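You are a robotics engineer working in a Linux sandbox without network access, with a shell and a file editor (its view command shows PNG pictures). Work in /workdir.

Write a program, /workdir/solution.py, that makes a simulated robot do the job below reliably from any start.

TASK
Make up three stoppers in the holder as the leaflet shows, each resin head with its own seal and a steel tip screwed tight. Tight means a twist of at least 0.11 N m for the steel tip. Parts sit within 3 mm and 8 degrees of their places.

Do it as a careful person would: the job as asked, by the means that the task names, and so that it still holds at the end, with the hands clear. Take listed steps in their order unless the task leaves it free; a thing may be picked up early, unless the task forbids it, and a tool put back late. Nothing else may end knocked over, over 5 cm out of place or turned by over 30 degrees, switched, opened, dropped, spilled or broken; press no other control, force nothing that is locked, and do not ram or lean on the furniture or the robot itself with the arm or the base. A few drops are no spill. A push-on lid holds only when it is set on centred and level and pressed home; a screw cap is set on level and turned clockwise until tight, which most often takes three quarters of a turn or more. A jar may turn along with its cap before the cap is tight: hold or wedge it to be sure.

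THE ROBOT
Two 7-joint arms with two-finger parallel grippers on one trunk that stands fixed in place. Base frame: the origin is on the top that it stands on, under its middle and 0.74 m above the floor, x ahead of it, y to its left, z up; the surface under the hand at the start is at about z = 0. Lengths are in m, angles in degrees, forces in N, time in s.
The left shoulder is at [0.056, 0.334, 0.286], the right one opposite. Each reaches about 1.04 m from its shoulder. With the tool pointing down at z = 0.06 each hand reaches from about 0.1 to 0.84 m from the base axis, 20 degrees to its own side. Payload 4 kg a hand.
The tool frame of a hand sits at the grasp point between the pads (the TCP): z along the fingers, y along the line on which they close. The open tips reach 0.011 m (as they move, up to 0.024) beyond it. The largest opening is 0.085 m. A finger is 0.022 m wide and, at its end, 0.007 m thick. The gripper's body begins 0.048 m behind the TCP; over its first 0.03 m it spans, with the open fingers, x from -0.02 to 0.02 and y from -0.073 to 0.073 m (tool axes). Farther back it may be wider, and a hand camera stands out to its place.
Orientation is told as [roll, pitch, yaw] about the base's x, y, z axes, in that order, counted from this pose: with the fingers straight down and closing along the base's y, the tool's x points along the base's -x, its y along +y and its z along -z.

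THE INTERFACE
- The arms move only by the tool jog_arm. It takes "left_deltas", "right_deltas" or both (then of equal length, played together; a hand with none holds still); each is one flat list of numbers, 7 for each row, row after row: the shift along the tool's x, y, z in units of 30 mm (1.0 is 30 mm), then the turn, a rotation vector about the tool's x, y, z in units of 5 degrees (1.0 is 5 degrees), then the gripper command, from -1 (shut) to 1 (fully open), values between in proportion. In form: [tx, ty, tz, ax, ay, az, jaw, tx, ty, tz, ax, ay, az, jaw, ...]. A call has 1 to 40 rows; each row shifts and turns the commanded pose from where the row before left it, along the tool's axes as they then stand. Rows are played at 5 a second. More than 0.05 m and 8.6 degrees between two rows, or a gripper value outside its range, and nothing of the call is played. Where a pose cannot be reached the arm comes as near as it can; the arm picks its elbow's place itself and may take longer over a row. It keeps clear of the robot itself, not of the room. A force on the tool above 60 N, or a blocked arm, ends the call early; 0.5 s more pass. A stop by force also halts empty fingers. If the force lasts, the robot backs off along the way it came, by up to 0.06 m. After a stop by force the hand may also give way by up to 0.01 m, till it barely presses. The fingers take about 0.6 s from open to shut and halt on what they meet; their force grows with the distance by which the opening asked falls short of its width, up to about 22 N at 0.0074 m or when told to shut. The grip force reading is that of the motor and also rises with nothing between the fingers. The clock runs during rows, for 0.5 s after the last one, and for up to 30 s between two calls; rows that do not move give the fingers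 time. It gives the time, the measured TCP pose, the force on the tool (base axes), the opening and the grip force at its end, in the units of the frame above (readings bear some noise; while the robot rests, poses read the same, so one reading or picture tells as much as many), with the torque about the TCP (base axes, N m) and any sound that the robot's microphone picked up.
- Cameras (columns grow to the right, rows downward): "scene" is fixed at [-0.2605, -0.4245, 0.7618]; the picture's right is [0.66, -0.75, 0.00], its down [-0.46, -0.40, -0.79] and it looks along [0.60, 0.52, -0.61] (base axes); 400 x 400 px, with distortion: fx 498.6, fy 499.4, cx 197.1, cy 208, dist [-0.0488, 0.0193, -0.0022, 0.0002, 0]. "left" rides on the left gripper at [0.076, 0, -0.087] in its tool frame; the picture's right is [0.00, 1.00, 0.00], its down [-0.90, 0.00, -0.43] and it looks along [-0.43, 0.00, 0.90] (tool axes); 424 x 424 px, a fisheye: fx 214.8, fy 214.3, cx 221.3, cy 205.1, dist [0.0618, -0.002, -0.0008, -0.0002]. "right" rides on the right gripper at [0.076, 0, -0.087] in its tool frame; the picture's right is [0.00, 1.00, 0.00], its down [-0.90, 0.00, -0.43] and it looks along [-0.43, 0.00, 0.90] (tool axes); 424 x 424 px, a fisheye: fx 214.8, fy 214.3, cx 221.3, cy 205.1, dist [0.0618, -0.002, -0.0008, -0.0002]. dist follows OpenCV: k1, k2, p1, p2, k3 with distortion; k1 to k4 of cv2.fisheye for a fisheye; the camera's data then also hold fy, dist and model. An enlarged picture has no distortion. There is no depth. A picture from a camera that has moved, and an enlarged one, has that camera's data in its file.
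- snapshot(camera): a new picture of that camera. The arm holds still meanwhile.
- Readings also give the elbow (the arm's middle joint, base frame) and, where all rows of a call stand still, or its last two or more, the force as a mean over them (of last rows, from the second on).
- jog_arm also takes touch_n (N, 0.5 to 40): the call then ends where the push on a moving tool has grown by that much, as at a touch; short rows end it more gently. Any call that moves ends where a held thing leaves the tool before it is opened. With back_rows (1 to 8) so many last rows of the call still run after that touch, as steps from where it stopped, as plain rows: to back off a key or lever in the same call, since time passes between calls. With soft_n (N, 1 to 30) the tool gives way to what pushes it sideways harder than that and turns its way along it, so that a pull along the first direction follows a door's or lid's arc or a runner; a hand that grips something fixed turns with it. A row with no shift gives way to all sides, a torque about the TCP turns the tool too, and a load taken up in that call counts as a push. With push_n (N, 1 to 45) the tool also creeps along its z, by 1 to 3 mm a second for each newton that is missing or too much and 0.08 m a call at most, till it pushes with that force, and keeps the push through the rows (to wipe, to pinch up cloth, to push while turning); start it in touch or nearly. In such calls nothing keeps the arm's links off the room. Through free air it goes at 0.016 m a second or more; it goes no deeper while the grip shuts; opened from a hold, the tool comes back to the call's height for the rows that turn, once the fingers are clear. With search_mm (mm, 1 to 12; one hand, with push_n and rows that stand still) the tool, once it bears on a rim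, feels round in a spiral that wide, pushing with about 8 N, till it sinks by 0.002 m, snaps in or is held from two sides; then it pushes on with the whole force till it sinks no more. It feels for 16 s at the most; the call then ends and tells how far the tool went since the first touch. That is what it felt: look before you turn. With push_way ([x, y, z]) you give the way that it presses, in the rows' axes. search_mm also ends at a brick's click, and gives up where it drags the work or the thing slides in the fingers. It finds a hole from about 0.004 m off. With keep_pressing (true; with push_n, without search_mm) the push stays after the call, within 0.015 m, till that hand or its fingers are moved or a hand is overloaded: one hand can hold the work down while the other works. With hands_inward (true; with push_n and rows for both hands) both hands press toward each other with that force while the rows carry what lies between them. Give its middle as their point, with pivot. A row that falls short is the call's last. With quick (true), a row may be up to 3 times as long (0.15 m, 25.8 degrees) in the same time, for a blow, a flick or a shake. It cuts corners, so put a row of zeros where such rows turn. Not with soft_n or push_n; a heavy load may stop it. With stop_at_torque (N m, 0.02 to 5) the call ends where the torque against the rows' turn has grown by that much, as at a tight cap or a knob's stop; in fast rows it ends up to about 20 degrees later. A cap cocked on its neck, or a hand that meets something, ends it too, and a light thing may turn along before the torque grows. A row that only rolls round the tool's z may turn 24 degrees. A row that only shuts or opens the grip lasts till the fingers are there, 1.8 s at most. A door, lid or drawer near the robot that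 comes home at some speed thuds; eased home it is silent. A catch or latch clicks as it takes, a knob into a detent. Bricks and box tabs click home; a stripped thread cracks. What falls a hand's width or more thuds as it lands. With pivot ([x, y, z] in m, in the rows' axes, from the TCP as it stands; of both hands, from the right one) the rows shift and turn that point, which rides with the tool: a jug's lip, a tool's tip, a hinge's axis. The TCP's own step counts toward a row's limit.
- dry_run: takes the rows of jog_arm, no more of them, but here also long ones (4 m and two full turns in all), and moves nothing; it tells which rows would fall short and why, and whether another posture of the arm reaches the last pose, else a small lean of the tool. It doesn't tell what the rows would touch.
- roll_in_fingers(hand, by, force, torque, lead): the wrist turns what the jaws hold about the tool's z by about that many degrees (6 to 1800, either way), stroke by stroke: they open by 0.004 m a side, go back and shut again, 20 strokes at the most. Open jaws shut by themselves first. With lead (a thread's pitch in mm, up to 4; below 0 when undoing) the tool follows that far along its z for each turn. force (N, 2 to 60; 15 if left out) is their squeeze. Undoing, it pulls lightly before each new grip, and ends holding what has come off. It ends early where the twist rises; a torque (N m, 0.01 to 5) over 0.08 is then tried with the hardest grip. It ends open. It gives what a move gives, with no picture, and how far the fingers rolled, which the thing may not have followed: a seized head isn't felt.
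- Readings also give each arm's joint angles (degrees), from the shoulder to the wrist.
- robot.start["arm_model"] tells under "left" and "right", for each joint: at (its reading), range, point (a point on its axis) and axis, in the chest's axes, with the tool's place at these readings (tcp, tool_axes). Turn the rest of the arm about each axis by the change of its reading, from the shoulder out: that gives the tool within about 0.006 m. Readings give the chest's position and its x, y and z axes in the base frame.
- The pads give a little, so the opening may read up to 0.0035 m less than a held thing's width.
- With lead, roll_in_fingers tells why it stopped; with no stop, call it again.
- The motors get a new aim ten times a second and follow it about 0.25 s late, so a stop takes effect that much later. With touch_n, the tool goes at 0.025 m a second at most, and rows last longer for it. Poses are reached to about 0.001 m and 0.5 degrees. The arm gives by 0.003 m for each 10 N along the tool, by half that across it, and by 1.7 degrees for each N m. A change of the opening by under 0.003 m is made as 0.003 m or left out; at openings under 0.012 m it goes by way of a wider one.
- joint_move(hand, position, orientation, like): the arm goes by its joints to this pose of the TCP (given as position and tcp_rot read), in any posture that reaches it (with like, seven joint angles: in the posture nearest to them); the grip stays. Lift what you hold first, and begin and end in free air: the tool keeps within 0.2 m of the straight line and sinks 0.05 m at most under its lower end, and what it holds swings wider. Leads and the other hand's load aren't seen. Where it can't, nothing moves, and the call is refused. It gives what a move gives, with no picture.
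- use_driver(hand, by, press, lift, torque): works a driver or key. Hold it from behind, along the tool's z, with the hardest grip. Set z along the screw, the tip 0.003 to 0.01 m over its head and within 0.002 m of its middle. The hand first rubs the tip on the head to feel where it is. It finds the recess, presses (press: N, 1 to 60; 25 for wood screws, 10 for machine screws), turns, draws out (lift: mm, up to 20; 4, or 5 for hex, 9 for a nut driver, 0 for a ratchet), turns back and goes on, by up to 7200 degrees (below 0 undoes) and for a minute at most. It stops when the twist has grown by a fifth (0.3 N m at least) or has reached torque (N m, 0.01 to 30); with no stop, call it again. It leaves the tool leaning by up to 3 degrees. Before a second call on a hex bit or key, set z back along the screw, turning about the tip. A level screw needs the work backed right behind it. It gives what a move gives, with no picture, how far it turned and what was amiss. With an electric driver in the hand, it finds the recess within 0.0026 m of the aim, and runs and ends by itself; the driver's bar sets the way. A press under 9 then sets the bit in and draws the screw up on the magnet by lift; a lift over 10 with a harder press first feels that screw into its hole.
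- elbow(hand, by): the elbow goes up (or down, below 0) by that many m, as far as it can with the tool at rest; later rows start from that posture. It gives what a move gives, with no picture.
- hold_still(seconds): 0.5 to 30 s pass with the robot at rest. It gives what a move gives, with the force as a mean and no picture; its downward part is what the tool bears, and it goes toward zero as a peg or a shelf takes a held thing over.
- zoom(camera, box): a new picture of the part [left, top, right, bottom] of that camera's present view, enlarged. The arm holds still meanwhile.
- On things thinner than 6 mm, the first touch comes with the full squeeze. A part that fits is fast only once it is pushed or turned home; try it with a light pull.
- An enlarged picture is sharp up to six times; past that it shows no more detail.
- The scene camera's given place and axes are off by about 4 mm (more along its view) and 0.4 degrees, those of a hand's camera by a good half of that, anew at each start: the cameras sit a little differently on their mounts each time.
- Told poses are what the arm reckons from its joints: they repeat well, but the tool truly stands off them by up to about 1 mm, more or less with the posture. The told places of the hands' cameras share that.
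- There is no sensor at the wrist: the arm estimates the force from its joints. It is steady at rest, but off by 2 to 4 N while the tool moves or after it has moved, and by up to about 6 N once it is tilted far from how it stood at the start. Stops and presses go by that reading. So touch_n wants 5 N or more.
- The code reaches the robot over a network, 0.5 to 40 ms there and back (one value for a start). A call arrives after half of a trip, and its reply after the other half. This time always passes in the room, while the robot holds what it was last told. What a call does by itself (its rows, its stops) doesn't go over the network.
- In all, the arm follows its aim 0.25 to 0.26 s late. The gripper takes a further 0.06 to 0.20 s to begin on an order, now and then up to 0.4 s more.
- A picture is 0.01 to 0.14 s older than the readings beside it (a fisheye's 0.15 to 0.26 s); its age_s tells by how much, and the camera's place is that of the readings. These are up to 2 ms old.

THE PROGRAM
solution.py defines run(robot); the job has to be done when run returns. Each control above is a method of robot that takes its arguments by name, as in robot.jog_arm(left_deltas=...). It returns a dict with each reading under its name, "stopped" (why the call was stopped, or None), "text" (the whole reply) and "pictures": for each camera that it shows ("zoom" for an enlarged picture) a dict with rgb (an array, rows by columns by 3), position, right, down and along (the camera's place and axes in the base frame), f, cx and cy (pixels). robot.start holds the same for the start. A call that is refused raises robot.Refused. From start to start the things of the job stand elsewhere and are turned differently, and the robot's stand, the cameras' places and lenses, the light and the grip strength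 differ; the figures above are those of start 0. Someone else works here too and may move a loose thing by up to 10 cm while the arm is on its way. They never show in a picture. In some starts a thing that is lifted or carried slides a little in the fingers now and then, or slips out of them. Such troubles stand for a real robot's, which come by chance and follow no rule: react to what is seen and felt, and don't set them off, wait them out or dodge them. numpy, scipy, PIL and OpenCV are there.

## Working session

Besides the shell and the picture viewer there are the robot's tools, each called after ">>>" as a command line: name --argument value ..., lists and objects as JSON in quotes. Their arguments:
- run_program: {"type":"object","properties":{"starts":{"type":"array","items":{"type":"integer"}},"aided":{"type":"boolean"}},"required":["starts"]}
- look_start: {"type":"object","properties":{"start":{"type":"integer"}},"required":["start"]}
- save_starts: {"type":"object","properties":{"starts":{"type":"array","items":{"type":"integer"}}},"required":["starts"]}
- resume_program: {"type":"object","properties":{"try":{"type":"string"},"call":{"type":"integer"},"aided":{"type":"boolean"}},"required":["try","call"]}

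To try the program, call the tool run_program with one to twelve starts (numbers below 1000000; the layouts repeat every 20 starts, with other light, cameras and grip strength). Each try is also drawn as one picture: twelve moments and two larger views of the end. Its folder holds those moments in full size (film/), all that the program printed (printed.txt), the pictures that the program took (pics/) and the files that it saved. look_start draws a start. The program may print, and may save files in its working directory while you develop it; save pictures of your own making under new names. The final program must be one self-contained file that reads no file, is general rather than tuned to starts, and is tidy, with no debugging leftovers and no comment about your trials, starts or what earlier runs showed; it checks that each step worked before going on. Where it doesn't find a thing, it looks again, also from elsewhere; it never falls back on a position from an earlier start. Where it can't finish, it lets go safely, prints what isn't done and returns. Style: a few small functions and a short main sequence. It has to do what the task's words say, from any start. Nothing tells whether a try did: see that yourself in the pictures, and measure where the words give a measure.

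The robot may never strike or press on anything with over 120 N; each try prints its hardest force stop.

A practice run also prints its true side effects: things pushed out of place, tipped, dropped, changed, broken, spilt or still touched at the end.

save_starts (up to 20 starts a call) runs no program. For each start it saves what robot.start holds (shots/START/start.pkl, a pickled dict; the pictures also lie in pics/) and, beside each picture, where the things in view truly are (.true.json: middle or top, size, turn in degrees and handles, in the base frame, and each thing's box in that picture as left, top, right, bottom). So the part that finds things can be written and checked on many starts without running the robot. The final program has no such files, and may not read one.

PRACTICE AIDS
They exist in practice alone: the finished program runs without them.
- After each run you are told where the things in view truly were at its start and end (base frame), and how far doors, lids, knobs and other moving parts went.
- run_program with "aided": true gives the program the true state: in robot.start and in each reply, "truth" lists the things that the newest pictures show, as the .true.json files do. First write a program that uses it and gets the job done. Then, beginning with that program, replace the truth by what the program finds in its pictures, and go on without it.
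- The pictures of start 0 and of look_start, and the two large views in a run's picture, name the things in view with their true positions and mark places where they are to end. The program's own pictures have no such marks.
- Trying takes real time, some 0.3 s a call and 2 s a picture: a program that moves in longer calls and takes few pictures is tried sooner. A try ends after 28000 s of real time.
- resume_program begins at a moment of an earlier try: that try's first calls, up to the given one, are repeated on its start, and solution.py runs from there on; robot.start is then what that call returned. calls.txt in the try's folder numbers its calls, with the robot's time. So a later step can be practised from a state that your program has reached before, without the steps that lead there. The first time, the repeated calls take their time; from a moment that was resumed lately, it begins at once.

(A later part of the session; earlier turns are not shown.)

```bash
cd /workdir && cat src/1_parts.py src/2_arm.py
```

```text
"""Make up three bottle stoppers in their holder: heads, then seals, then steel tips.

The hand cameras find the holder, the leaflet and the parts by their outlines. Every arm
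posture and path is checked against a model of the room that is built from those pictures.
A part that can't be taken from straight above, such as a tip on its side, is first stood on
a free spot of the bench. Lengths are in metres, angles in degrees, joints in radians.
"""
from contextlib import suppress
from dataclasses import dataclass, replace
from functools import cached_property, partial

import cv2
import numpy as np
from scipy.spatial.transform import Rotation

UP = np.array([0.0, 0.0, 1.0])
FINGERS_DOWN = np.diag([-1.0, 1.0, -1.0])
HANDS = ("left", "right")
OTHER = {"left": "right", "right": "left"}
FULL_OPENING = 0.085
FINGER_HALF = 0.011

HOLDER_SIZE = np.array([0.0716, 0.219, 0.026])
HOLDER_TABS = np.array([0.026, 0.266, 0.005])
POCKET_PITCH = 0.072
THREAD_PITCH, THREAD_TURNS = 1.0, 3     # the pitch is in mm
LEAFLET_WIDTH, LEAFLET_DEPTH, LEAFLET_HEIGHT = 0.42, 0.135, 0.265


class Failed(Exception):
    """A step did not work out; it may be tried again after a new look."""


class Unfinished(Exception):
    """The job can't be carried on."""


class OutOfReach(Failed):
    """The arm can't make a move, and has not begun it."""


def turn(axis, degrees):
    return Rotation.from_euler(axis, degrees, degrees=True).as_matrix()


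def attitude(yaw, tilt=0.0):
    """Tool axes for a yaw and a tilt about the closing line; below 0 the camera is low."""
    return turn("z", yaw) @ turn("y", tilt) @ FINGERS_DOWN


def finger_reach(opening):
    """How far the finger tips stand beyond the TCP."""
    return 0.0237 - 2.1 * (opening - 0.008) ** 2


def lathe(profile, flats=0):
    """The corners of a prism or, with no flats, of a round body, from (half width, height) pairs."""
    count = flats or 24
    angles = (np.arange(count) + 0.5) * 2 * np.pi / count
    ring = np.c_[np.cos(angles), np.sin(angles), np.zeros(count)] / (np.cos(np.pi / count) if flats else 1)
    return np.vstack([ring * half + UP * height for half, height in profile])


@dataclass(frozen=True, eq=False)
class Kind:
    """One sort of part: its shape, its colour and how it sits in a stopper."""
    name: str
    width: float
    flats: int          # 0 for a round part
    body: np.ndarray    # corners round the z axis, with the base at 0
    marks: tuple        # likewise for what else shows: its top face, stud or bore
    lines: tuple        # strokes on its surface, and for each a vector: it shows where that times the sight is over 1
    tint: tuple         # log of its brightness over the bench's, of red / green and of blue / green
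    grip: float         # finger tips over the base, when it is held upright
    margin: float       # likewise when it is taken lying, to be stood up
    entry: float        # height of the base where it meets its pocket or stud
    seat: float         # height of the base where it comes to rest there
    pitches: tuple = (0,)   # how far its axis may dip when it lies on its side

    @property
    def opening(self):
        return self.width + 0.012


def head(name, width, flats, tint):
    half = width / 2 - 0.0002
    top = (half - 0.0016, 0.026)
    body = lathe([(top[0], 0.0), (half, 0.0016), (half, 0.0244), top], flats)
    marks = lathe([top], flats), lathe([(0.0029, 0.026), (0.0029, 0.0545)])
    return Kind(name, width, flats, body, marks, (), tint, 0.015, 0.003, 0.027, 0.015)


def ring(radius, height):
    corners = lathe([(radius, height)])
    return np.stack([corners, np.roll(corners, 1, 0)], 1)


def seal(name, tint):
    top = (0.0095, 0.022)
    body = lathe([(top[0], 0.0), (0.0116, 0.0035), (0.0116, 0.0185), top])
    ribs = np.vstack([ring(0.011, height) for height in (0.006, 0.011, 0.016)])
    return Kind(name, 0.022, 0, body, (lathe([top]), lathe([(0.0033, 0.021)])), (ribs, ribs[:, 0] * [120, 120, 0]),
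                tint, 0.004, 0.001, 0.070, 0.041)


def steel_tip():
    body = lathe([(0.009, 0.0), (0.01, 0.0015), (0.01, 0.012), (0.009, 0.017), (0.0036, 0.029), (0.0012, 0.031)])
    knurl, bore = np.stack([lathe([(0.01, 0.002)]), lathe([(0.01, 0.0115)])], 1), ring(0.0032, 0.0)
    lines = np.vstack([knurl, bore]), np.vstack([knurl[:, 0] * [140, 140, 0], np.tile(-3 * UP, (len(bore), 1))])
    return Kind("steel tip", 0.02, 0, body, (), lines, (-0.2, 0.2, -0.2), 0.0025, -0.0028, 0.070, 0.066, (13, 8, 22))


HEADS = (head("square head", 0.032, 4, (0.1, 0.58, -1.1)),
         head("six-sided head", 0.036, 6, (0.0, -1.05, 0.02)),
         head("eight-sided head", 0.036, 8, (0.1, 0.52, 0.7)))
SEALS = (seal("black seal", (-0.55, 0.02, 0.02)),
         seal("white seal", (0.75, 0.01, 0.0)),
         seal("red seal", (-0.1, 1.15, -0.05)))
TIP = steel_tip()
KINDS = (*HEADS, *SEALS, TIP)
STOPPERS = tuple(zip(HEADS, SEALS, [TIP] * 3))


@dataclass(frozen=True, eq=False)
class Part:
    """A part at rest: upright with a flat facing yaw, or on its side pointing to yaw."""
    kind: Kind
    foot: np.ndarray    # the point of the surface under the middle of its base
    yaw: float = 0.0
    pitch: float = None

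    @property
    def lying(self):
        return self.pitch is not None

    @cached_property
    def axes(self):
        return turn("z", self.yaw) @ turn("y", 90 + self.pitch if self.lying else 0)

    @cached_property
    def base(self):
        return self.foot - UP * (self.kind.body @ self.axes[2]).min()

    @cached_property
    def middle(self):
        return self.base + self.axes[:, 2] * self.kind.body[:, 2].max() / 2

    @cached_property
    def bounds(self):
        """Upright cylinders round the body and round its stud or bore, as x, y, radius and top."""
        pieces = [self.world(corners) for corners in (self.kind.body, *self.kind.marks[1:])]
        return [[*piece[:, :2].mean(axis=0), np.linalg.norm((piece - piece.mean(axis=0))[:, :2], axis=1).max(),
                 piece[:, 2].max()] for piece in pieces]

    def world(self, points):
        return points @ self.axes.T + self.base

    def extent(self, direction):
        """From where to where the body reaches in this direction."""
        reach = self.world(self.kind.body) @ direction
        return reach.min(), reach.max()

    def moved(self, shift):
        return replace(self, foot=self.foot + shift)

    def turned(self, degrees, pitch):
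        other = replace(self, yaw=self.yaw + degrees, pitch=pitch)
        return other.moved((self.middle - other.middle) * [1, 1, 0])

    def strokes(self, picture):
        strokes = [picture.outline(self.world(corners)) for corners in (self.kind.body, *self.kind.marks)]
        if self.kind.lines:
            (lines, facing), sight = self.kind.lines, (picture.eye - self.middle) @ self.axes
            strokes.append(self.world(lines[facing @ sight > np.linalg.norm(sight)]))
        return np.vstack(strokes)


@dataclass(frozen=True, eq=False)
class Furniture:
    """A large thing on the bench, with axes of its own."""
    foot: np.ndarray
    yaw: float

    def local(self, points):
        return (points - self.foot) @ turn("z", self.yaw)

    def world(self, points):
        return np.asarray(points) @ turn("z", self.yaw).T + self.foot

    def moved(self, shift, degrees=0.0):
        return replace(self, foot=self.foot + shift, yaw=self.yaw + degrees)


class Holder(Furniture):
    """The foot is under its middle; the square pocket lies toward its y."""

    def pocket(self, index):
        return self.world([0.0, (1 - index) * POCKET_PITCH, 0.0])

    def strokes(self, picture):
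        top = HOLDER_SIZE * [[0.5, 0.5, 1], [0.5, -0.5, 1], [-0.5, -0.5, 1], [-0.5, 0.5, 1]]
        rims = [self.world(lathe([(kind.width / 2 + 0.001, HOLDER_SIZE[2])], kind.flats))
                + self.pocket(index) - self.foot for index, kind in enumerate(HEADS)]
        return np.vstack([picture.outline(corners) for corners in (self.world(top), *rims)])

    def distance(self, points):
        return np.minimum(*(box_distance(self.local(points), -size / 2, size * [0.5, 0.5, 1])
                            for size in (HOLDER_SIZE, HOLDER_TABS)))


class Leaflet(Furniture):
    """The foot is the middle of its front edge; it leans back along its x."""

    def strokes(self, picture):
        side, rise = np.array([0, LEAFLET_WIDTH / 2, 0]), np.array([LEAFLET_DEPTH, 0, LEAFLET_HEIGHT]) / 2
        return self.world([[side + rise, side], [side, -side], [-side, rise - side]])

    def distance(self, points):
        x, y, z = np.moveaxis(self.local(points), -1, 0)
        front = (LEAFLET_DEPTH * z - LEAFLET_HEIGHT * x) / np.hypot(LEAFLET_HEIGHT, LEAFLET_DEPTH)
        return np.maximum.reduce([front, np.abs(y) - LEAFLET_WIDTH / 2, z - LEAFLET_HEIGHT])


class Arm:
    """Kinematics of one arm, and the balls that stand for it in clearance checks."""
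    SWIVELS = np.radians([0, -20, 20, -45, 45, -70, 70])
    LINK_RADII = np.array([0.062, 0.055, 0.05, 0.05, 0.055, 0.062, 0.052, 0.05, 0.05, 0.056])

    def __init__(self, start, name):
        model = start["arm_model"][name]
        chest, origin = np.array(start["chest axes"]), np.array(start["chest position"])
        self.at, self.limits = np.radians(model["at"]), np.radians(model["range"])
        self.points = np.array(model["point"]) @ chest + origin
        self.spins = np.array(model["axis"]) @ chest
        self.spins /= np.linalg.norm(self.spins, axis=1, keepdims=True)
        self.tcp = np.array(model["tcp"]) @ chest + origin
        self.tool = Rotation.from_matrix((np.array(model["tool_axes"]) @ chest).T).as_matrix()
        tcp, tool, points, spins = (x[0] for x in self.forward(np.zeros((1, 7))))
        self.straight, self.signs, self.shoulder = tool, np.sign(spins.sum(axis=1)), points[1]
        self.upper, self.fore, self.hand = np.diff([*points[[1, 3, 5], 2], tcp[2]])

    def forward(self, q):
        """TCP, tool axes, joint places and joint axes for each row of joint angles."""
        axes, shift = np.tile(np.eye(3), (len(q), 1, 1)), np.zeros((len(q), 3))
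        points, spins = [], []
        for point, spin, angle in zip(self.points, self.spins, (q - self.at).T):
            points.append(axes @ point + shift)
            spins.append(axes @ spin)
            axes = axes @ Rotation.from_rotvec(np.outer(angle, spin)).as_matrix()
            shift = points[-1] - axes @ point
        return axes @ self.tcp + shift, axes @ self.tool, np.stack(points, 1), np.stack(spins, 1)

    def follow(self, q, places, axes, steps=6):
        """Joint angles for the poses by least motion from q, and whether they get there."""
        for _ in range(steps):
            tcp, tool, points, spins = self.forward(q)
            twist = Rotation.from_matrix(axes @ tool.transpose(0, 2, 1)).as_rotvec()
            error = np.c_[places - tcp, 0.3 * twist]
            rates = np.concatenate([np.cross(spins, tcp[:, None] - points), 0.3 * spins], 2)
            gram = rates.transpose(0, 2, 1) @ rates + 1e-4 * np.eye(6)
            q = q + np.clip(rates @ np.linalg.solve(gram, error[..., None]), -0.3, 0.3)[..., 0]
        return q, (np.linalg.norm(error, axis=1) < 5e-4) & (self.slack(q) > 0.015)

    def slack(self, q):
        return np.minimum(q - self.limits[:, 0], self.limits[:, 1] - q).min(axis=1)

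    def postures(self, places, axes):
        """Rough joint angles for each pose, elbow swung and wrist flipped, and whose they are."""
        swivels = len(self.SWIVELS)
        which = np.repeat(np.arange(len(places)), swivels)
        swivel = np.tile(self.SWIVELS, len(places))[:, None]
        line = (places - self.hand * axes[:, :, 2] - self.shoulder)[which]
        span = np.linalg.norm(line, axis=1, keepdims=True)
        line /= span
        side = np.cross(UP, line)
        side /= np.linalg.norm(side, axis=1, keepdims=True) + 1e-9
        out = np.cos(swivel) * np.cross(line, side) + np.sin(swivel) * side
        rise, inner = (np.arccos(np.clip((a * a + b * b - c * c) / (2 * a * b), -0.999, 0.999))
                       for a, b, c in ((self.upper, span, self.fore), (self.upper, self.fore, span)))
        along, across = np.cos(rise) * line + np.sin(rise) * out, np.sin(rise) * line - np.cos(rise) * out
        upper = np.stack([across, np.cross(along, across), along], 2)
        fore = upper @ Rotation.from_rotvec((np.pi - inner) * [0, 1, 0]).as_matrix()
        shoulder = euler_zyz(upper)
        shoulder = np.where(np.abs(shoulder[0][:, 2:]) < 2.0, *shoulder)
        wrists = euler_zyz(fore.transpose(0, 2, 1) @ axes[which] @ self.straight.T)
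        q = np.vstack([np.c_[shoulder, np.pi - inner, wrist] for wrist in wrists]) * self.signs
        near = np.tile(span[:, 0] < self.upper + self.fore, 2) & (self.slack(q) > -0.1)
        return q[near], np.tile(which, 2)[near]

    def balls(self, q, opening, load=0.0):
        """Centres and radii: first the links, then the hand from the wrist to the finger tips."""
        tcp, tool, points, _ = self.forward(q)
        links = [points[:, a] + share * (points[:, b] - points[:, a])
                 for a, b, shares in ((1, 3, (0, 0.2, 0.4, 0.6, 0.8)), (3, 5, (0, 0.25, 0.5, 0.75, 1)))
                 for share in shares]
        hand = hand_balls(opening, load)
        centres = tcp[:, None] + hand[:, :3] @ tool.transpose(0, 2, 1)
        return np.concatenate([np.stack(links, 1), centres], 1), np.r_[self.LINK_RADII, hand[:, 3]]


def euler_zyz(axes):
    """Both sets of angles about z, y and z that give these axes."""
    first = np.c_[np.arctan2(axes[:, 1, 2], axes[:, 0, 2]), np.arccos(np.clip(axes[:, 2, 2], -1, 1)),
                  np.arctan2(axes[:, 2, 1], -axes[:, 2, 0])]
    second = first * [1, -1, 1] - np.sign(first) * [np.pi, 0, np.pi]
    return first, second


def hand_balls(opening, load):
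    """The wrist, the cameras, the gripper and its load as x, y, z and radius in the tool frame."""
    pad, tip = opening / 2, finger_reach(opening)
    half = [(0.0055, pad + 0.0045, tip - 0.0055, 0.0055), (-0.0055, pad + 0.0045, tip - 0.0055, 0.0055),
            (0.004, pad + 0.008, tip - 0.017, 0.0095), (-0.004, pad + 0.008, tip - 0.017, 0.0095),
            (0.0, pad + 0.012, tip - 0.036, 0.018), (0.0, pad / 2 + 0.032, -0.038, 0.022),
            (0.0, pad / 3 + 0.036, -0.066, 0.025), (0.06, 0.028, -0.153, 0.024)]
    middle = [(0.0, 0.0, -0.255, 0.05), (0.0, 0.0, -0.205, 0.05), (0.0, 0.0, -0.155, 0.05),
              (0.0, 0.0, -0.108, 0.043), (0.0, 0.0, -0.07, 0.032), (0.078, 0.0, -0.1, 0.026),
              (0.0, 0.0, 0.02 if load else -0.07, load)]
    return np.vstack([middle, half, np.array(half) * [1, -1, 1, 1]])


def box_distance(points, low, high):
    outside = np.maximum(low - points, points - high)
    return np.linalg.norm(np.maximum(outside, 0), axis=-1) + np.minimum(outside.max(axis=-1), 0)


def rod_distance(points, start, end):
    start, line = np.asarray(start), np.subtract(end, start)
    share = np.clip((points - start) @ line / (line @ line), 0, 1)
    return np.linalg.norm(points - start - share[..., None] * line, axis=-1)


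class Room:
    """What is known to stand on the bench."""

    def __init__(self):
        self.holder = self.leaflet = None
        self.loose = []         # parts that are still to be fitted
        self.others = []        # where small things stand that are no parts
        self.fitted = [[], [], []]

    def in_use(self, points):
        """Whether these points are over the part of the bench on which parts may lie."""
        x, y, _ = (points - self.holder.foot).T
        return (points[:, 0] > -0.08) & (x < 0.33) & (-0.5 < y) & (y < 0.44)

    def bench(self, step):
        """Points all over the part of the bench that is in use and not under anything large."""
        points = self.holder.foot + grid(0.5, step)
        clear = np.minimum(self.holder.distance(points), self.leaflet.distance(points)) > 0.005
        return points[clear & self.in_use(points)]

    def furniture_distance(self, points):
        """To the leaflet and the holder, and to whatever may stand outside the work area."""
        if self.leaflet is None:
            return np.minimum(np.maximum(points[..., 2] - LEAFLET_HEIGHT, 0.3 - points[..., 0]),
                              points[..., 2] - 0.1)
        x, y, z = np.moveaxis(points - self.holder.foot, -1, 0)
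        clutter = np.maximum(z - 0.07, 0.45 - np.abs(y))
        behind = np.maximum(z - 0.3, np.minimum(0.3 - x, np.maximum(0.1 - x, 0.52 - np.abs(y))))
        return np.minimum.reduce([self.leaflet.distance(points) - 0.008, self.holder.distance(points),
                                  clutter, behind, 0.42 - x, 0.74 + y])

    def missing(self):
        """The kinds of which too few are known."""
        wanted, known = sum(STOPPERS, ()), [part.kind for part in self.parts()]
        return [kind for kind in KINDS if known.count(kind) < wanted.count(kind)]

    def parts(self):
        return self.loose + sum(self.fitted, [])

    def things_distance(self, points, ignore=()):
        cylinders = [cylinder for part in self.parts() if part not in ignore for cylinder in part.bounds]
        cylinders += [[x, y, 0.02, 0.05] for x, y, _ in self.others]
        distance, low = np.ones(points.shape[:-1]), points[..., 2] < 0.2
        if cylinders:
            x, y, radius, top = np.array(cylinders).T
            near = points[low][:, None]
            beside, above = np.hypot(near[..., 0] - x, near[..., 1] - y) - radius, near[..., 2] - top
            distance[low] = (np.hypot(np.maximum(beside, 0), np.maximum(above, 0))
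                             + np.minimum(np.maximum(beside, above), 0)).min(axis=1)
        return distance
```

```bash
cd /workdir && cat src/3_motion.py src/4_vision.py
```

```text
@dataclass(frozen=True, eq=False)
class Aim:
    """A pose of the tool, the pose from which it is approached, and how little it is liked."""
    place: np.ndarray
    axes: np.ndarray
    approach: np.ndarray
    cost: float = 0.0
    part: Part = None       # the part as it is taken or set down there


@dataclass(frozen=True, eq=False)
class Plan:
    """An aim with the hand for it and the arm's posture at the start of the approach."""
    hand: str
    aim: Aim
    posture: np.ndarray
    cost: float


class Body:
    """The robot's two arms, moved so that they keep clear of the room and of each other."""
    PARKED = np.radians([-120, -5, 0, 120, 0, 60, 90])

    def __init__(self, robot, room):
        self.robot, self.room, self.state = robot, room, dict(robot.start)
        self.arms = {hand: Arm(robot.start, hand) for hand in HANDS}
        self.opening = {hand: FULL_OPENING for hand in HANDS}
        self.load = {hand: 0.0 for hand in HANDS}       # the width of what a hand holds
        self.hover = None       # the hand that is down at work, and the place that it came from
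        self.refused = {hand: [] for hand in HANDS}     # postures that turned out to be of no use
        self.dice = np.random.default_rng(0)

    def call(self, control, **arguments):
        try:
            reply = getattr(self.robot, control)(**arguments)
        except self.robot.Refused as refusal:
            raise OutOfReach(f"{control} was refused: {refusal}") from refusal
        self.state.update(reply)
        for hand, load in self.load.items():
            if self.width(hand) < load - 0.004:
                self.load[hand] = self.width(hand) * (self.width(hand) > 0.004)
                raise Failed("the part slipped in the fingers")
        return reply

    def pose(self, hand):
        return np.array(self.state[f"{hand}_position"]), turn("xyz", self.state[f"{hand}_tcp_rot"]) @ FINGERS_DOWN

    def joints(self, hand):
        return np.radians(self.state[f"{hand}_joint angles"])

    def width(self, hand):
        return self.state[f"{hand}_gripper_width"]

    def trunk_distance(self, points):
        """To the trunk, the space behind it and the arms' feet."""
        x, y, z = np.moveaxis(points, -1, 0)
        gaps = [box_distance(points, np.array([-0.1, -0.028, 0.085]), np.array([0.073, 0.028, 0.11])),
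                rod_distance(points, (0, 0, -0.05), (0, 0, 0.045)) - 0.047,
                np.hypot(np.maximum(x + 0.26 * np.maximum(z - 0.1, 0), 0), y) - 0.02]
        gaps += [rod_distance(points, arm.shoulder * [1, 1, 0], arm.shoulder) - 0.058 for arm in self.arms.values()]
        return np.minimum.reduce(gaps)

    def arm_distance(self, points, hand, parked=False):
        """To an arm as it now stands, or as it does when parked."""
        centres, radii = self.arms[hand].balls((self.PARKED if parked else self.joints(hand))[None], self.width(hand))
        return np.minimum.reduce([np.linalg.norm(points - centre, axis=-1) - radius
                                  for centre, radius in zip(centres[0], radii) if radius > 0.02])

    def clearance(self, hand, q, opening, load=0.0, ignore=(), parked=False, floor=0.0):
        """For each posture the least gap, to the room and (less a margin) to the robot."""
        centres, radii = self.arms[hand].balls(q, opening, load)
        room = np.minimum(self.room.furniture_distance(centres), self.room.things_distance(centres, ignore))
        bench = centres[..., 2] - radii - floor + np.where(radii < 0.02, 0.01, -0.005)
        robot = np.minimum(self.trunk_distance(centres[:, 3:]) - 0.008,
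                           self.arm_distance(centres[:, 3:], OTHER[hand], parked) - 0.03)
        own = np.linalg.norm(centres[:, :5, None] - centres[:, None, 10:], axis=-1) - radii[:5, None] - radii[10:]
        return np.minimum.reduce([gap.reshape(len(q), -1).min(axis=1)
                                  for gap in (room - radii, bench, robot - radii[3:], own - 0.008)])

    def plans(self, aims, opening, hands=HANDS, ignore=()):
        """The aims that can be reached and approached with room to spare, the best first."""
        found = []
        places, axes, approaches = (np.array([getattr(aim, name) for aim in aims])
                                    for name in ("place", "axes", "approach"))
        for hand in hands if aims else ():
            arm = self.arms[hand]
            q, which = arm.postures(places, axes)
            gap, slack = np.ones(len(q)), np.ones(len(q))
            for share in (0.0, 0.3, 0.65, 1.0) if approaches.any() else (0.0,):
                if len(q):
                    q, reached = arm.follow(q, (places + share * approaches)[which], axes[which])
                    gap = np.minimum(gap, self.clearance(hand, q, opening, ignore=ignore, parked=True))
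                    slack = np.minimum(slack, arm.slack(q))
                    q, which, gap, slack = (x[reached & (gap > 0)] for x in (q, which, gap, slack))
            costs = (0.25 * np.abs(q - self.joints(hand)).max(axis=1) + 0.4 * np.abs(q[:, 2])
                     + 0.3 * (np.abs(q[:, 4]) > 1.8) + 6 * np.maximum(0.25 - slack, 0)
                     + 2 * np.maximum(0.8 - q[:, 3], 0) + 150 * np.maximum(0.01 - gap, 0))
            for posture in self.refused[hand]:
                costs[np.abs(q - posture).max(axis=1) < 0.25] = np.inf
            for index in np.unique(which[costs < np.inf]):
                best = np.argmin(np.where(which == index, costs, np.inf))
                found.append(Plan(hand, aims[index], q[best], costs[best] + aims[index].cost))
        return sorted(found, key=lambda plan: plan.cost)

    def route(self, hand, goal):
        """Postures that lead to the goal on clear straight lines in joint space."""
        ends, limits = np.array([self.joints(hand), goal]), self.arms[hand].limits + [0.05, -0.05]
        bulk = {"load": 0.028} if self.load[hand] else {"floor": 0.045}
        gaps = partial(self.clearance, hand, opening=max(self.width(hand), 0.02), **bulk)
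        end_gaps = gaps(ends)

        def advance(start, end):
            q = subdivide(start, end, 0.05)
            needed = (end_gaps - 0.003 + 0.05 * np.abs(q[:, None] - ends).max(axis=2)).min(axis=1)
            return q[np.logical_and.accumulate(gaps(q) > np.minimum(needed, 0.025))]

        targets = (ends[0] + self.dice.random((300, 1)) * (goal - ends[0])
                   + np.linspace(0.2, 1.2, 300)[:, None] * self.dice.normal(size=(300, 7)))
        way = find_way(*ends, [goal, *np.clip(targets, *limits.T)], advance)
        if way is None:
            raise OutOfReach(f"there is no clear way for the {hand} arm")
        return shorten(shorten(way, advance)[::-1], advance)[::-1]

    def travel(self, hand, goal):
        way = self.route(hand, goal)
        for q in np.vstack([subdivide(a, b, 0.9) for a, b in zip(way, way[1:])]):
            tcp, tool, _, _ = self.arms[hand].forward(q[None])
            angles = Rotation.from_matrix(tool[0] @ FINGERS_DOWN).as_euler("xyz", degrees=True)
            reply = self.call("joint_move", hand=hand, position=tcp[0].tolist(),
                              orientation=angles.tolist(), like=np.degrees(q).tolist())
            if reply["stopped"]:
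                raise Failed(f"the {hand} arm was stopped on its way: {reply['stopped']}")

    def park(self, hand):
        if np.abs(self.joints(hand) - self.PARKED).max() > 0.5:
            self.travel(hand, self.PARKED)

    def go_to(self, plans):
        """Go to the start of the first plan whose approach the robot also finds to be in reach."""
        for plan in plans[:6]:
            with suppress(OutOfReach):
                self.park(OTHER[plan.hand])
                self.travel(plan.hand, plan.posture)
                rows = self.rows(plan.hand, plan.aim.place, plan.aim.axes, 0.02)
                if not plan.aim.approach.any() or "fall short" not in self.robot.dry_run(**rows)["text"]:
                    return plan
            self.refused[plan.hand].append(plan.posture)
        raise OutOfReach("no posture reaches the place")

    def rows(self, hand, place, axes, step):
        """Arguments for jog_arm that lead straight to a pose."""
        tcp, tool = self.pose(hand)
        twist = Rotation.from_matrix(tool.T @ axes).as_rotvec(degrees=True)
        count = int(np.clip(np.ceil(max(np.linalg.norm(place - tcp) / step, np.linalg.norm(twist) / 6)), 1, 40))
        rows = []
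        for _ in range(count):
            rows += [*(place - tcp) @ tool / count / 0.03, *twist / count / 5, self.jaw(hand)]
            tool = tool @ Rotation.from_rotvec(twist / count, degrees=True).as_matrix()
        return {f"{hand}_deltas": [float(x) for x in rows]}

    def jaw(self, hand):
        return 2 * self.opening[hand] / FULL_OPENING - 1

    def jog(self, hand, place, axes=None, step=0.015, **options):
        axes = self.pose(hand)[1] if axes is None else axes
        return self.call("jog_arm", **self.rows(hand, place, axes, step), **options)

    def stay(self, hand, count=1, **options):
        return self.call("jog_arm", **{f"{hand}_deltas": [0, 0, 0, 0, 0, 0, self.jaw(hand)] * count}, **options)

    def set_jaws(self, hand, opening):
        self.opening[hand], self.load[hand] = opening, 0.0
        self.stay(hand)

    def feel_down(self, hand, place, axes, force=7):
        """Move slowly to the pose till the tool bears on something; tells how far short it ends."""
        self.hover = self.hover or (hand, self.pose(hand)[0])
        for _ in range(4):
            before = self.pose(hand)[0][2]
            stopped = self.jog(hand, place, axes, 0.003, touch_n=force)["stopped"]
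            short = self.pose(hand)[0][2] - place[2]
            if not stopped or short < 0.004 or before - place[2] - short < 0.001:
                break
        return short

    def back_out(self):
        """Take the hand that is down at work up again, the way that it came, with nothing in it but its load."""
        if self.hover:
            hand, place = self.hover
            if not (self.load[hand] or self.opening[hand]):
                self.set_jaws(hand, self.width(hand) + 0.008)
            if self.jog(hand, place, step=0.008)["stopped"]:
                self.call("elbow", hand=hand, by=0.05)
                self.jog(hand, place, step=0.008)
            self.hover = None


def subdivide(start, end, step):
    count = max(1, int(np.ceil(np.abs(end - start).max() / step)))
    return np.linspace(start, end, count + 1)[1:]


def find_way(start, goal, targets, advance):
    """Grow a tree of clear ways from either end, toward the targets in turn, till the two meet."""
    def grow(tree, target):
        way = min(tree, key=lambda way: np.linalg.norm(way[-1] - target))
        branches = [way + [q] for q in advance(way[-1], target)[::-5]]
        tree += branches
        return branches[0] if branches else way

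    trees = [[start]], [[goal]]
    for count, target in enumerate(targets):
        first = grow(trees[count % 2], target)
        second = grow(trees[1 - count % 2], first[-1])
        if np.allclose(first[-1], second[-1]):
            return (first + second[-2::-1])[::-1 if count % 2 else 1]
    return None


def shorten(way, advance):
    """The way with its corners cut wherever the straight line is clear."""
    if len(way) <= 2:
        return way
    later = [(index, q) for index in range(1, len(way)) for q in subdivide(way[index - 1], way[index], 0.3)]
    for index, q in later[::-1]:
        if index == 1 or len(advance(way[0], q)) == len(subdivide(way[0], q, 0.05)):
            rest = way[index:] if np.allclose(q, way[index]) else [q, *way[index:]]
            return [way[0], *shorten(rest, advance)]


class Picture:
    """An enlarged picture with its camera; pixels are complex numbers, column + 1j * row."""

    def __init__(self, data, offset):
        self.axes = np.array([data["right"], data["down"], data["along"]])
        self.eye = data["position"] + offset @ self.axes
        self.f, self.centre = data["f"], complex(data["cx"], data["cy"])
        red, green, blue = cv2.split(np.log(np.float32(data["rgb"]) + 8))
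        self.colour = cv2.merge([(red + green + blue) / 3, red - green, blue - green])
        self.fields = {}

    def pixel(self, points, shifts=None):
        """Where the points show; with shifts, one row of pixels for each shift."""
        seen = (points - self.eye) @ self.axes.T
        across, depth = seen[..., 0] + 1j * seen[..., 1], seen[..., 2]
        if shifts is not None:
            x, y, z = (shifts @ self.axes.T).T[..., None]
            across, depth = across + (x + 1j * y), depth + z
        return self.centre + across * (self.f / np.maximum(depth, 1e-3))

    def point(self, pixel, height):
        """Where the pixel's line of sight is at this height."""
        slope = (pixel - self.centre) / self.f
        ray = np.array([slope.real, slope.imag, 1.0]) @ self.axes
        return self.eye + ray * (height - self.eye[2]) / ray[2]

    def scale(self, point):
        """Pixels to the metre at this point."""
        return self.f / ((point - self.eye) @ self.axes[2])

    def shows(self, points, border=0):
        pixels, (rows, columns) = self.pixel(points), self.colour.shape[:2]
        return np.minimum.reduce([pixels.real, pixels.imag, columns - pixels.real, rows - pixels.imag]) > border

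    def outline(self, corners):
        """The strokes, as pairs of corners, that bound a convex body in this picture."""
        pixels = self.pixel(corners)
        ends = corners[cv2.convexHull(np.float32(np.c_[pixels.real, pixels.imag]), returnPoints=False).ravel()]
        return np.stack([ends, np.roll(ends, -1, axis=0)], 1)

    def edges(self, blur):
        """Twice the direction of the edge at each pixel, with a size near 1 on a clear edge."""
        if blur not in self.fields:
            smooth = cv2.GaussianBlur(self.colour, (0, 0), blur)
            along = cv2.Sobel(smooth, -1, 0, 1) - 1j * cv2.Sobel(smooth, -1, 1, 0)
            along /= np.median(np.abs(along), axis=(0, 1)) + 1e-4
            energy = (np.abs(along) ** 2).sum(axis=2)
            crest = cv2.dilate(energy, np.ones((2 * blur + 1,) * 2))
            self.fields[blur] = np.pad(((along ** 2).sum(axis=2) / (crest + 12))[1:-1, 1:-1], 1)
        return self.fields[blur]


def sample(image, pixels):
    """The image at the nearest pixels; outside it, at its border."""
    rows, columns = (np.clip(x + 0.5, 0, size - 1).astype(int)
                     for x, size in zip((pixels.imag, pixels.real), image.shape))
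    return image[rows, columns]


def spread(picture, strokes, count):
    """Points on the strokes, evenly spaced in the picture, and the strokes' directions there."""
    lines = np.diff(picture.pixel(strokes))[:, 0]
    ends = np.cumsum(np.abs(lines))
    way = (np.arange(count) + 0.5) * ends[-1] / count
    which = np.searchsorted(ends, way)
    (first, last), lengths = strokes[which].transpose(1, 0, 2), np.abs(lines[which])
    return last + (first - last) * ((ends[which] - way) / lengths)[:, None], lines[which] / lengths


def grid(reach, step):
    """Level shifts on a square grid."""
    line = np.arange(-round(reach / step), round(reach / step) + 1) * step
    return np.stack(np.meshgrid(line, line, 0.0), -1).reshape(-1, 3)


def match(picture, shapes, reach, step):
    """The shape whose outline, shifted within reach, lies best on edges; and how well, up to 1."""
    edges = picture.edges(max(1, round(max(0.7 * step, 0.00035) * picture.scale(shapes[0].foot))))
    shifts, found = grid(reach, step), []
    for shape in shapes:
        points, directions = spread(picture, shape.strokes(picture), 120)
        scores = (sample(edges, picture.pixel(points, shifts)) @ directions.conj() ** 2).real / len(points)
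        found.append((shape.moved(shifts[scores.argmax()]), scores.max()))
    return max(found, key=lambda pair: pair[1])


def poses(kind, middle):
    """Groups of ways in which a part may rest with its middle over this point of a surface."""
    upright = [Part(kind, middle, yaw) for yaw in (np.arange(0, 360 / kind.flats, 8) if kind.flats else [0])]
    lying = [upright[0].turned(yaw, kind.pitches[0]) for yaw in range(0, 360, 12)]
    return [upright, *(np.array_split(lying, 5) if kind is TIP else [lying])]


def refine(picture, part):
    for span, reach, step in ((8, 0.002, 0.0005), (3, 0.001, 0.00033)):
        turns = np.linspace(-span, span, 7) if part.lying or part.kind.flats else [0]
        pitches = part.kind.pitches if part.lying else [None]
        part, score = match(picture, [part.turned(t, pitch) for t in turns for pitch in pitches], reach, step)
    return part, score


def colours(picture, part, centre, *sizes):
    """For each list of sizes, samples of the colour on the part's outline, scaled about a point."""
    rim = picture.pixel(spread(picture, picture.outline(part.world(part.kind.body)), 40)[0])
    centre = picture.pixel(centre)
    return [sample(picture.colour, (centre + np.outer(scales, rim - centre)).ravel()) for scales in sizes]


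def tint_error(picture, part):
    """How unlike its kind the part looks; glare is left out by judging its most colourful quarter."""
    inside, around = colours(picture, part, part.middle, np.linspace(0.5, 0.95, 6), (1.5, 1.8, 2.1))
    strength = np.linalg.norm(inside[:, 1:], axis=1)
    tint = np.r_[np.median(inside[:, 0]) - np.median(around[:, 0]),
                 np.median(inside[strength >= np.quantile(strength, 0.75), 1:], axis=0)]
    return np.linalg.norm((tint - part.kind.tint) * [0.1 if part.kind in HEADS else 0.3, 1, 1])


def sheen(picture, tip):
    """Steel mirrors the bench but for a bluish sheen: all over a lying tip, at the nose of an upright one."""
    centre = tip.middle if tip.lying else tip.world(0.027 * UP)
    inner, outer, around = (np.mean(colour[:, 2] - colour[:, 1]) for colour in
                            colours(picture, tip, centre, (0.1, 0.2, 0.3, 0.4), (0.7, 0.8, 0.9), (1.5, 1.8, 2.1)))
    if tip.lying:
        return np.clip(inner - around - 0.08, -0.3, 0.03)
    return np.clip(inner - around - 0.1 - 2 * max(outer - around, 0), -0.3, 0.1)


def overflow(picture, part):
    """The share of the outline beyond which the part's colour goes on."""
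    inside, beyond, around = colours(picture, part, part.middle, (0.6, 0.8), (1.25,), (1.8, 2.1))
    own, other = (np.linalg.norm((beyond - np.median(colour, axis=0)) * [0.3, 1, 1], axis=1)
                  for colour in (inside, around))
    return np.mean(own < 0.6 * other)


def likeness(picture, part, score):
    """The score of a part's outline, weighed with its colours."""
    score -= max(tint_error(picture, part) - 0.2, 0)
    return score + (sheen(picture, part) if part.kind is TIP else -0.6 * overflow(picture, part))


def candidates(picture, point, kinds):
    """Parts of these kinds that might rest near this point of a surface, each with its likeness."""
    found = [refine(picture, match(picture, group, 0.014, 0.001)[0]) for kind in kinds for group in poses(kind, point)]
    return [(part, likeness(picture, part, score)) for part, score in found]


def likeliest(found, least):
    return max([(None, least), *found], key=lambda pair: pair[1])[0]


def identify(picture, point, kinds, least, unlikely=()):
    found = candidates(picture, point, kinds)
    return likeliest([(part, score - 0.08 * (part.kind in unlikely)) for part, score in found], least)


def spots(picture, cells, in_view):
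    """Those cells of a square grid at which something small differs from the bench round it."""
    side, scale = round(len(cells) ** 0.5), picture.scale(cells.mean(axis=0))
    coded = np.uint8(np.clip((picture.colour - [4, 0, 0]) * [60, 250, 250] + 128, 0, 255))
    bench = cv2.medianBlur(coded, 2 * round(0.03 * scale) + 1)
    contrast = cv2.GaussianBlur(np.float32(coded) - bench, (0, 0), 0.0015 * scale) / [60, 25, 25]
    contrast = np.minimum(np.linalg.norm(sample(contrast, picture.pixel(cells)), axis=1), 2) * in_view
    contrast = cv2.GaussianBlur(contrast.reshape(side, side), (0, 0), 2.0)
    peaks = (contrast == cv2.dilate(contrast, np.ones((7, 7)))) & (contrast > 0.5)
    return cells[peaks.ravel()][np.argsort(-contrast[peaks])]


def locate_furniture(picture):
    """The holder and the leaflet in a view of the whole bench, or None."""
    guesses = [Holder(np.array([0.3, y, 0.0]), yaw) for y in (-0.3, 0.0, 0.3) for yaw in range(-88, 90, 4)]
    holder, _ = match(picture, guesses, 0.15, 0.005)
    holder, holder_score = match(picture, [holder.moved(0, t) for t in range(-3, 4)], 0.008, 0.002)
    guesses = [Leaflet(holder.foot + [0.22, 0, 0], yaw) for yaw in range(-30, 31, 2)]
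    leaflet, _ = match(picture, guesses, 0.2, 0.005)
    leaflet, leaflet_score = match(picture, [leaflet.moved(0, t / 2) for t in range(-4, 5)], 0.01, 0.002)
    return (holder, leaflet) if holder_score > 0.42 and leaflet_score > 0.5 else None


def measure_holder(picture, holder):
    """Where the holder seems to be, in depth too, and how well it matches there."""
    sight = (holder.foot - picture.eye) / np.linalg.norm(holder.foot - picture.eye)
    for turns, depth, reach, step in (([-1.5, 0, 1.5, 178.5, 180, 181.5], 0.012, 0.015, 0.001),
                                      (np.linspace(-0.8, 0.8, 5), 0.005, 0.0015, 0.0005),
                                      (np.linspace(-0.2, 0.2, 5), 0.0015, 0.0005, 0.00025)):
        guesses = [holder.moved(d * sight, t) for t in turns for d in np.linspace(-depth, depth, 7)]
        holder, score = match(picture, guesses, reach, step)
    return holder, score
```

```bash
cd /workdir && cat src/5_eyes.py
```

```text
class Eyes:
    """The hand cameras: brings one over a place and takes enlarged pictures."""
    SIGHT = turn("y", -10) @ UP     # a line of sight in the tool frame that passes the fingers

    def __init__(self, body):
        self.body, self.room = body, body.room
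        self.lens, self.mount, self.offset = {}, {}, {hand: np.zeros(3) for hand in HANDS}
        for hand in HANDS:
            lens, (tcp, tool) = body.robot.start["pictures"][hand], body.pose(hand)
            self.lens[hand] = lens
            self.mount[hand] = ((lens["position"] - tcp) @ tool,
                                np.array([lens["right"], lens["down"], lens["along"]]) @ tool)

    def viewpoints(self, point, distance, yaws=range(0, 360, 30), hands=HANDS):
        """Plans for a free view of the point, the steepest first."""
        aims = []
        for yaw in yaws:
            for tilt in (10, -2, 22, -15, 35, -30):
                axes = attitude(yaw, tilt)
                sight = axes @ self.SIGHT
                line = point - np.outer(np.arange(0.05, distance, 0.02), sight)
                if self.body.trunk_distance(line).min() > 0.012:
                    place = point - distance * sight - axes @ self.mount[hands[0]][0]
                    aims.append(Aim(place, axes, np.zeros(3), abs(tilt - 10) / 20))
        return self.body.plans(aims, FULL_OPENING, hands)

    def zoom(self, hand, point, radius):
        """An enlarged picture of what lies within the radius round the point."""
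        (tcp, tool), (eye, axes), lens = self.body.pose(hand), self.mount[hand], self.lens[hand]
        ray = axes @ ((point - tcp) @ tool - eye)
        angle = np.arctan2(np.hypot(*ray[:2]), ray[2])
        reach = lens["f"] * angle * (1 + lens["dist"][0] * angle ** 2)
        middle = np.array([lens["cx"], lens["cy"]]) + reach * ray[:2] / (np.hypot(*ray[:2]) + 1e-9)
        half = max(lens["f"] * np.arctan(radius / np.linalg.norm(ray)), 16)
        middle = np.clip(middle, half, len(lens["rgb"]) - half)
        box = np.r_[middle - half, middle + half].round().astype(int).tolist()
        return Picture(self.body.call("zoom", camera=hand, box=box)["pictures"]["zoom"], self.offset[hand])

    def settle(self):
        self.body.call("hold_still", seconds=0.5)

    def look_at(self, point, distance, radius, **choices):
        hand = self.body.go_to(self.viewpoints(point, distance, **choices)).hand
        self.settle()
        return hand, self.zoom(hand, point, radius)

    def survey(self):
        """Find the holder and the leaflet from high above, if need be from several sides."""
        for point, yaw in (((0.33, -0.1, 0), 0), ((0.3, -0.2, 0), 30), ((0.3, 0.1, 0), -30), ((0.3, -0.1, 0), 60)):
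            with suppress(Failed):
                found = locate_furniture(self.look_at(np.array(point), 0.55, 0.45, yaws=(yaw,))[1])
                if found:
                    self.room.holder, self.room.leaflet = found
                    return
        raise Failed("the holder and the leaflet were not found")

    def calibrate(self):
        """Views of the holder from round about tell its place and how each camera truly sits."""
        rows, feet, yaws = [0.1 * np.eye(8)[2:]], [np.zeros(6)], []
        for index, hand in enumerate(HANDS):
            for yaw in (0, 120, 240):
                with suppress(Failed):
                    _, picture = self.look_at(self.room.holder.foot + UP * HOLDER_SIZE[2], 0.28, 0.135,
                                              yaws=(yaw - 30, yaw, yaw + 30), hands=(hand,))
                    holder, score = measure_holder(picture, self.room.holder)
                    if score > 0.55:
                        rows.append(np.c_[np.eye(3, 2), np.kron(np.eye(2)[index], -picture.axes.T)])
                        feet.append(holder.foot)
                        yaws.append(holder.yaw)
        if len(yaws) < 2:
            raise Failed("the holder could not be measured")
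        solved = np.linalg.lstsq(np.vstack(rows), np.concatenate(feet), rcond=None)[0]
        self.room.holder = Holder(np.r_[solved[:2], 0.0], np.median(yaws))
        self.offset = dict(zip(HANDS, solved[2:].reshape(2, 3)))

    def gaps(self, picture, points):
        """How closely the lines of sight to these points pass the furniture and the robot."""
        heights = np.r_[0.002, 0.012, 0.02, 0.027, np.arange(0.04, 0.55 * picture.eye[2], 0.022)]
        shares = (heights - points[:, 2:]) / (picture.eye[2] - points[:, 2:])
        lines = points[:, None] + shares[..., None] * (picture.eye - points)[:, None]
        gaps = [self.room.holder.distance(lines), self.room.leaflet.distance(lines) - 0.004,
                self.body.trunk_distance(lines), *(self.body.arm_distance(lines, hand) for hand in HANDS)]
        return np.where(picture.shows(points), np.min(gaps, axis=(0, 2)), -1)

    def scan(self, point, distance):
        """Bring up to date what is known to lie round a point of the bench."""
        room, raised = self.room, 0.012 * UP
        hand, picture = self.look_at(point, distance, 0.375 * distance)
        cells = point + raised + grid(0.55 * distance, 0.004)
        places = spots(picture, cells, self.gaps(picture, cells) > 0.003) - raised

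        def gone(place):
            return (self.in_view(picture, place[None])[0]
                    and not np.any(np.linalg.norm((places - place)[:, :2], axis=1) < 0.02))

        room.loose = [part for part in room.loose if not gone(part.middle)]
        room.others = [place for place in room.others if not gone(place + raised)]
        for place in places[picture.shows(places + raised, 12) & room.in_use(places)]:
            if room.things_distance(place[None])[0] > 0.004:
                part = identify(self.zoom(hand, place + raised, 0.045), place, KINDS, 0.4,
                                unlikely=set(KINDS) - set(room.missing()))
                if part and room.things_distance(part.middle[None])[0] > 0:
                    room.loose.append(part)
                elif not part and self.gaps(picture, place[None] + raised)[0] > 0.02:
                    room.others.append(place)
        return picture

    def in_view(self, picture, points):
        return picture.shows(points, 24) & (self.gaps(picture, points) > 0.008)

    def search(self, near, distance=0.48):
        """Scan ever farther from a point, till no part is missing or the whole bench has been seen."""
        cells = self.room.bench(0.025) + 0.012 * UP
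        cells = cells[self.body.trunk_distance(cells) > 0.012]
        for _ in range(30):
            if not (self.room.missing() and len(cells)):
                break
            worth = np.exp(-np.linalg.norm((cells - near)[:, :2], axis=1) / 0.12)
            apart = np.linalg.norm(cells[:, None] - cells, axis=2)
            best = np.argmax((apart < 0.33 * distance) @ worth)
            seen = apart[best] < 0.04
            with suppress(Failed):
                seen |= self.in_view(self.scan(cells[best] * [1, 1, 0], distance), cells)
            cells = cells[~seen]

    def search_holder(self, kind, least):
        """A part that has fallen onto the holder or onto a stopper, as nearly as its pose can be told."""
        room, found = self.room, []
        for index, fitted in enumerate(room.fitted):
            top = room.holder.pocket(index) + HOLDER_SIZE[2] * UP
            points = list(top + grid(0.025, 0.025))
            if 0 < len(fitted) < 3:
                points.append(room.holder.pocket(index) + STOPPERS[index][len(fitted)].seat * UP)
            with suppress(Failed):
                _, picture = self.look_at(top, 0.24, 0.065)
                found += [(part, score) for point in points for part, score in candidates(picture, point, [kind])
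                          if point[2] > top[2] or room.things_distance(part.middle[None])[0] > 0.002]
        return likeliest(found, least)

    def confirm(self, hand, part):
        """Whether the part shows at its place, from where the hand is or else from straight above."""
        def shown(picture):
            seen, score = refine(picture, part)
            return score > 0.35 and tint_error(picture, seen) < 0.5

        return shown(self.zoom(hand, part.middle, 0.045)) or shown(self.look_at(part.middle, 0.2, 0.045)[1])
```

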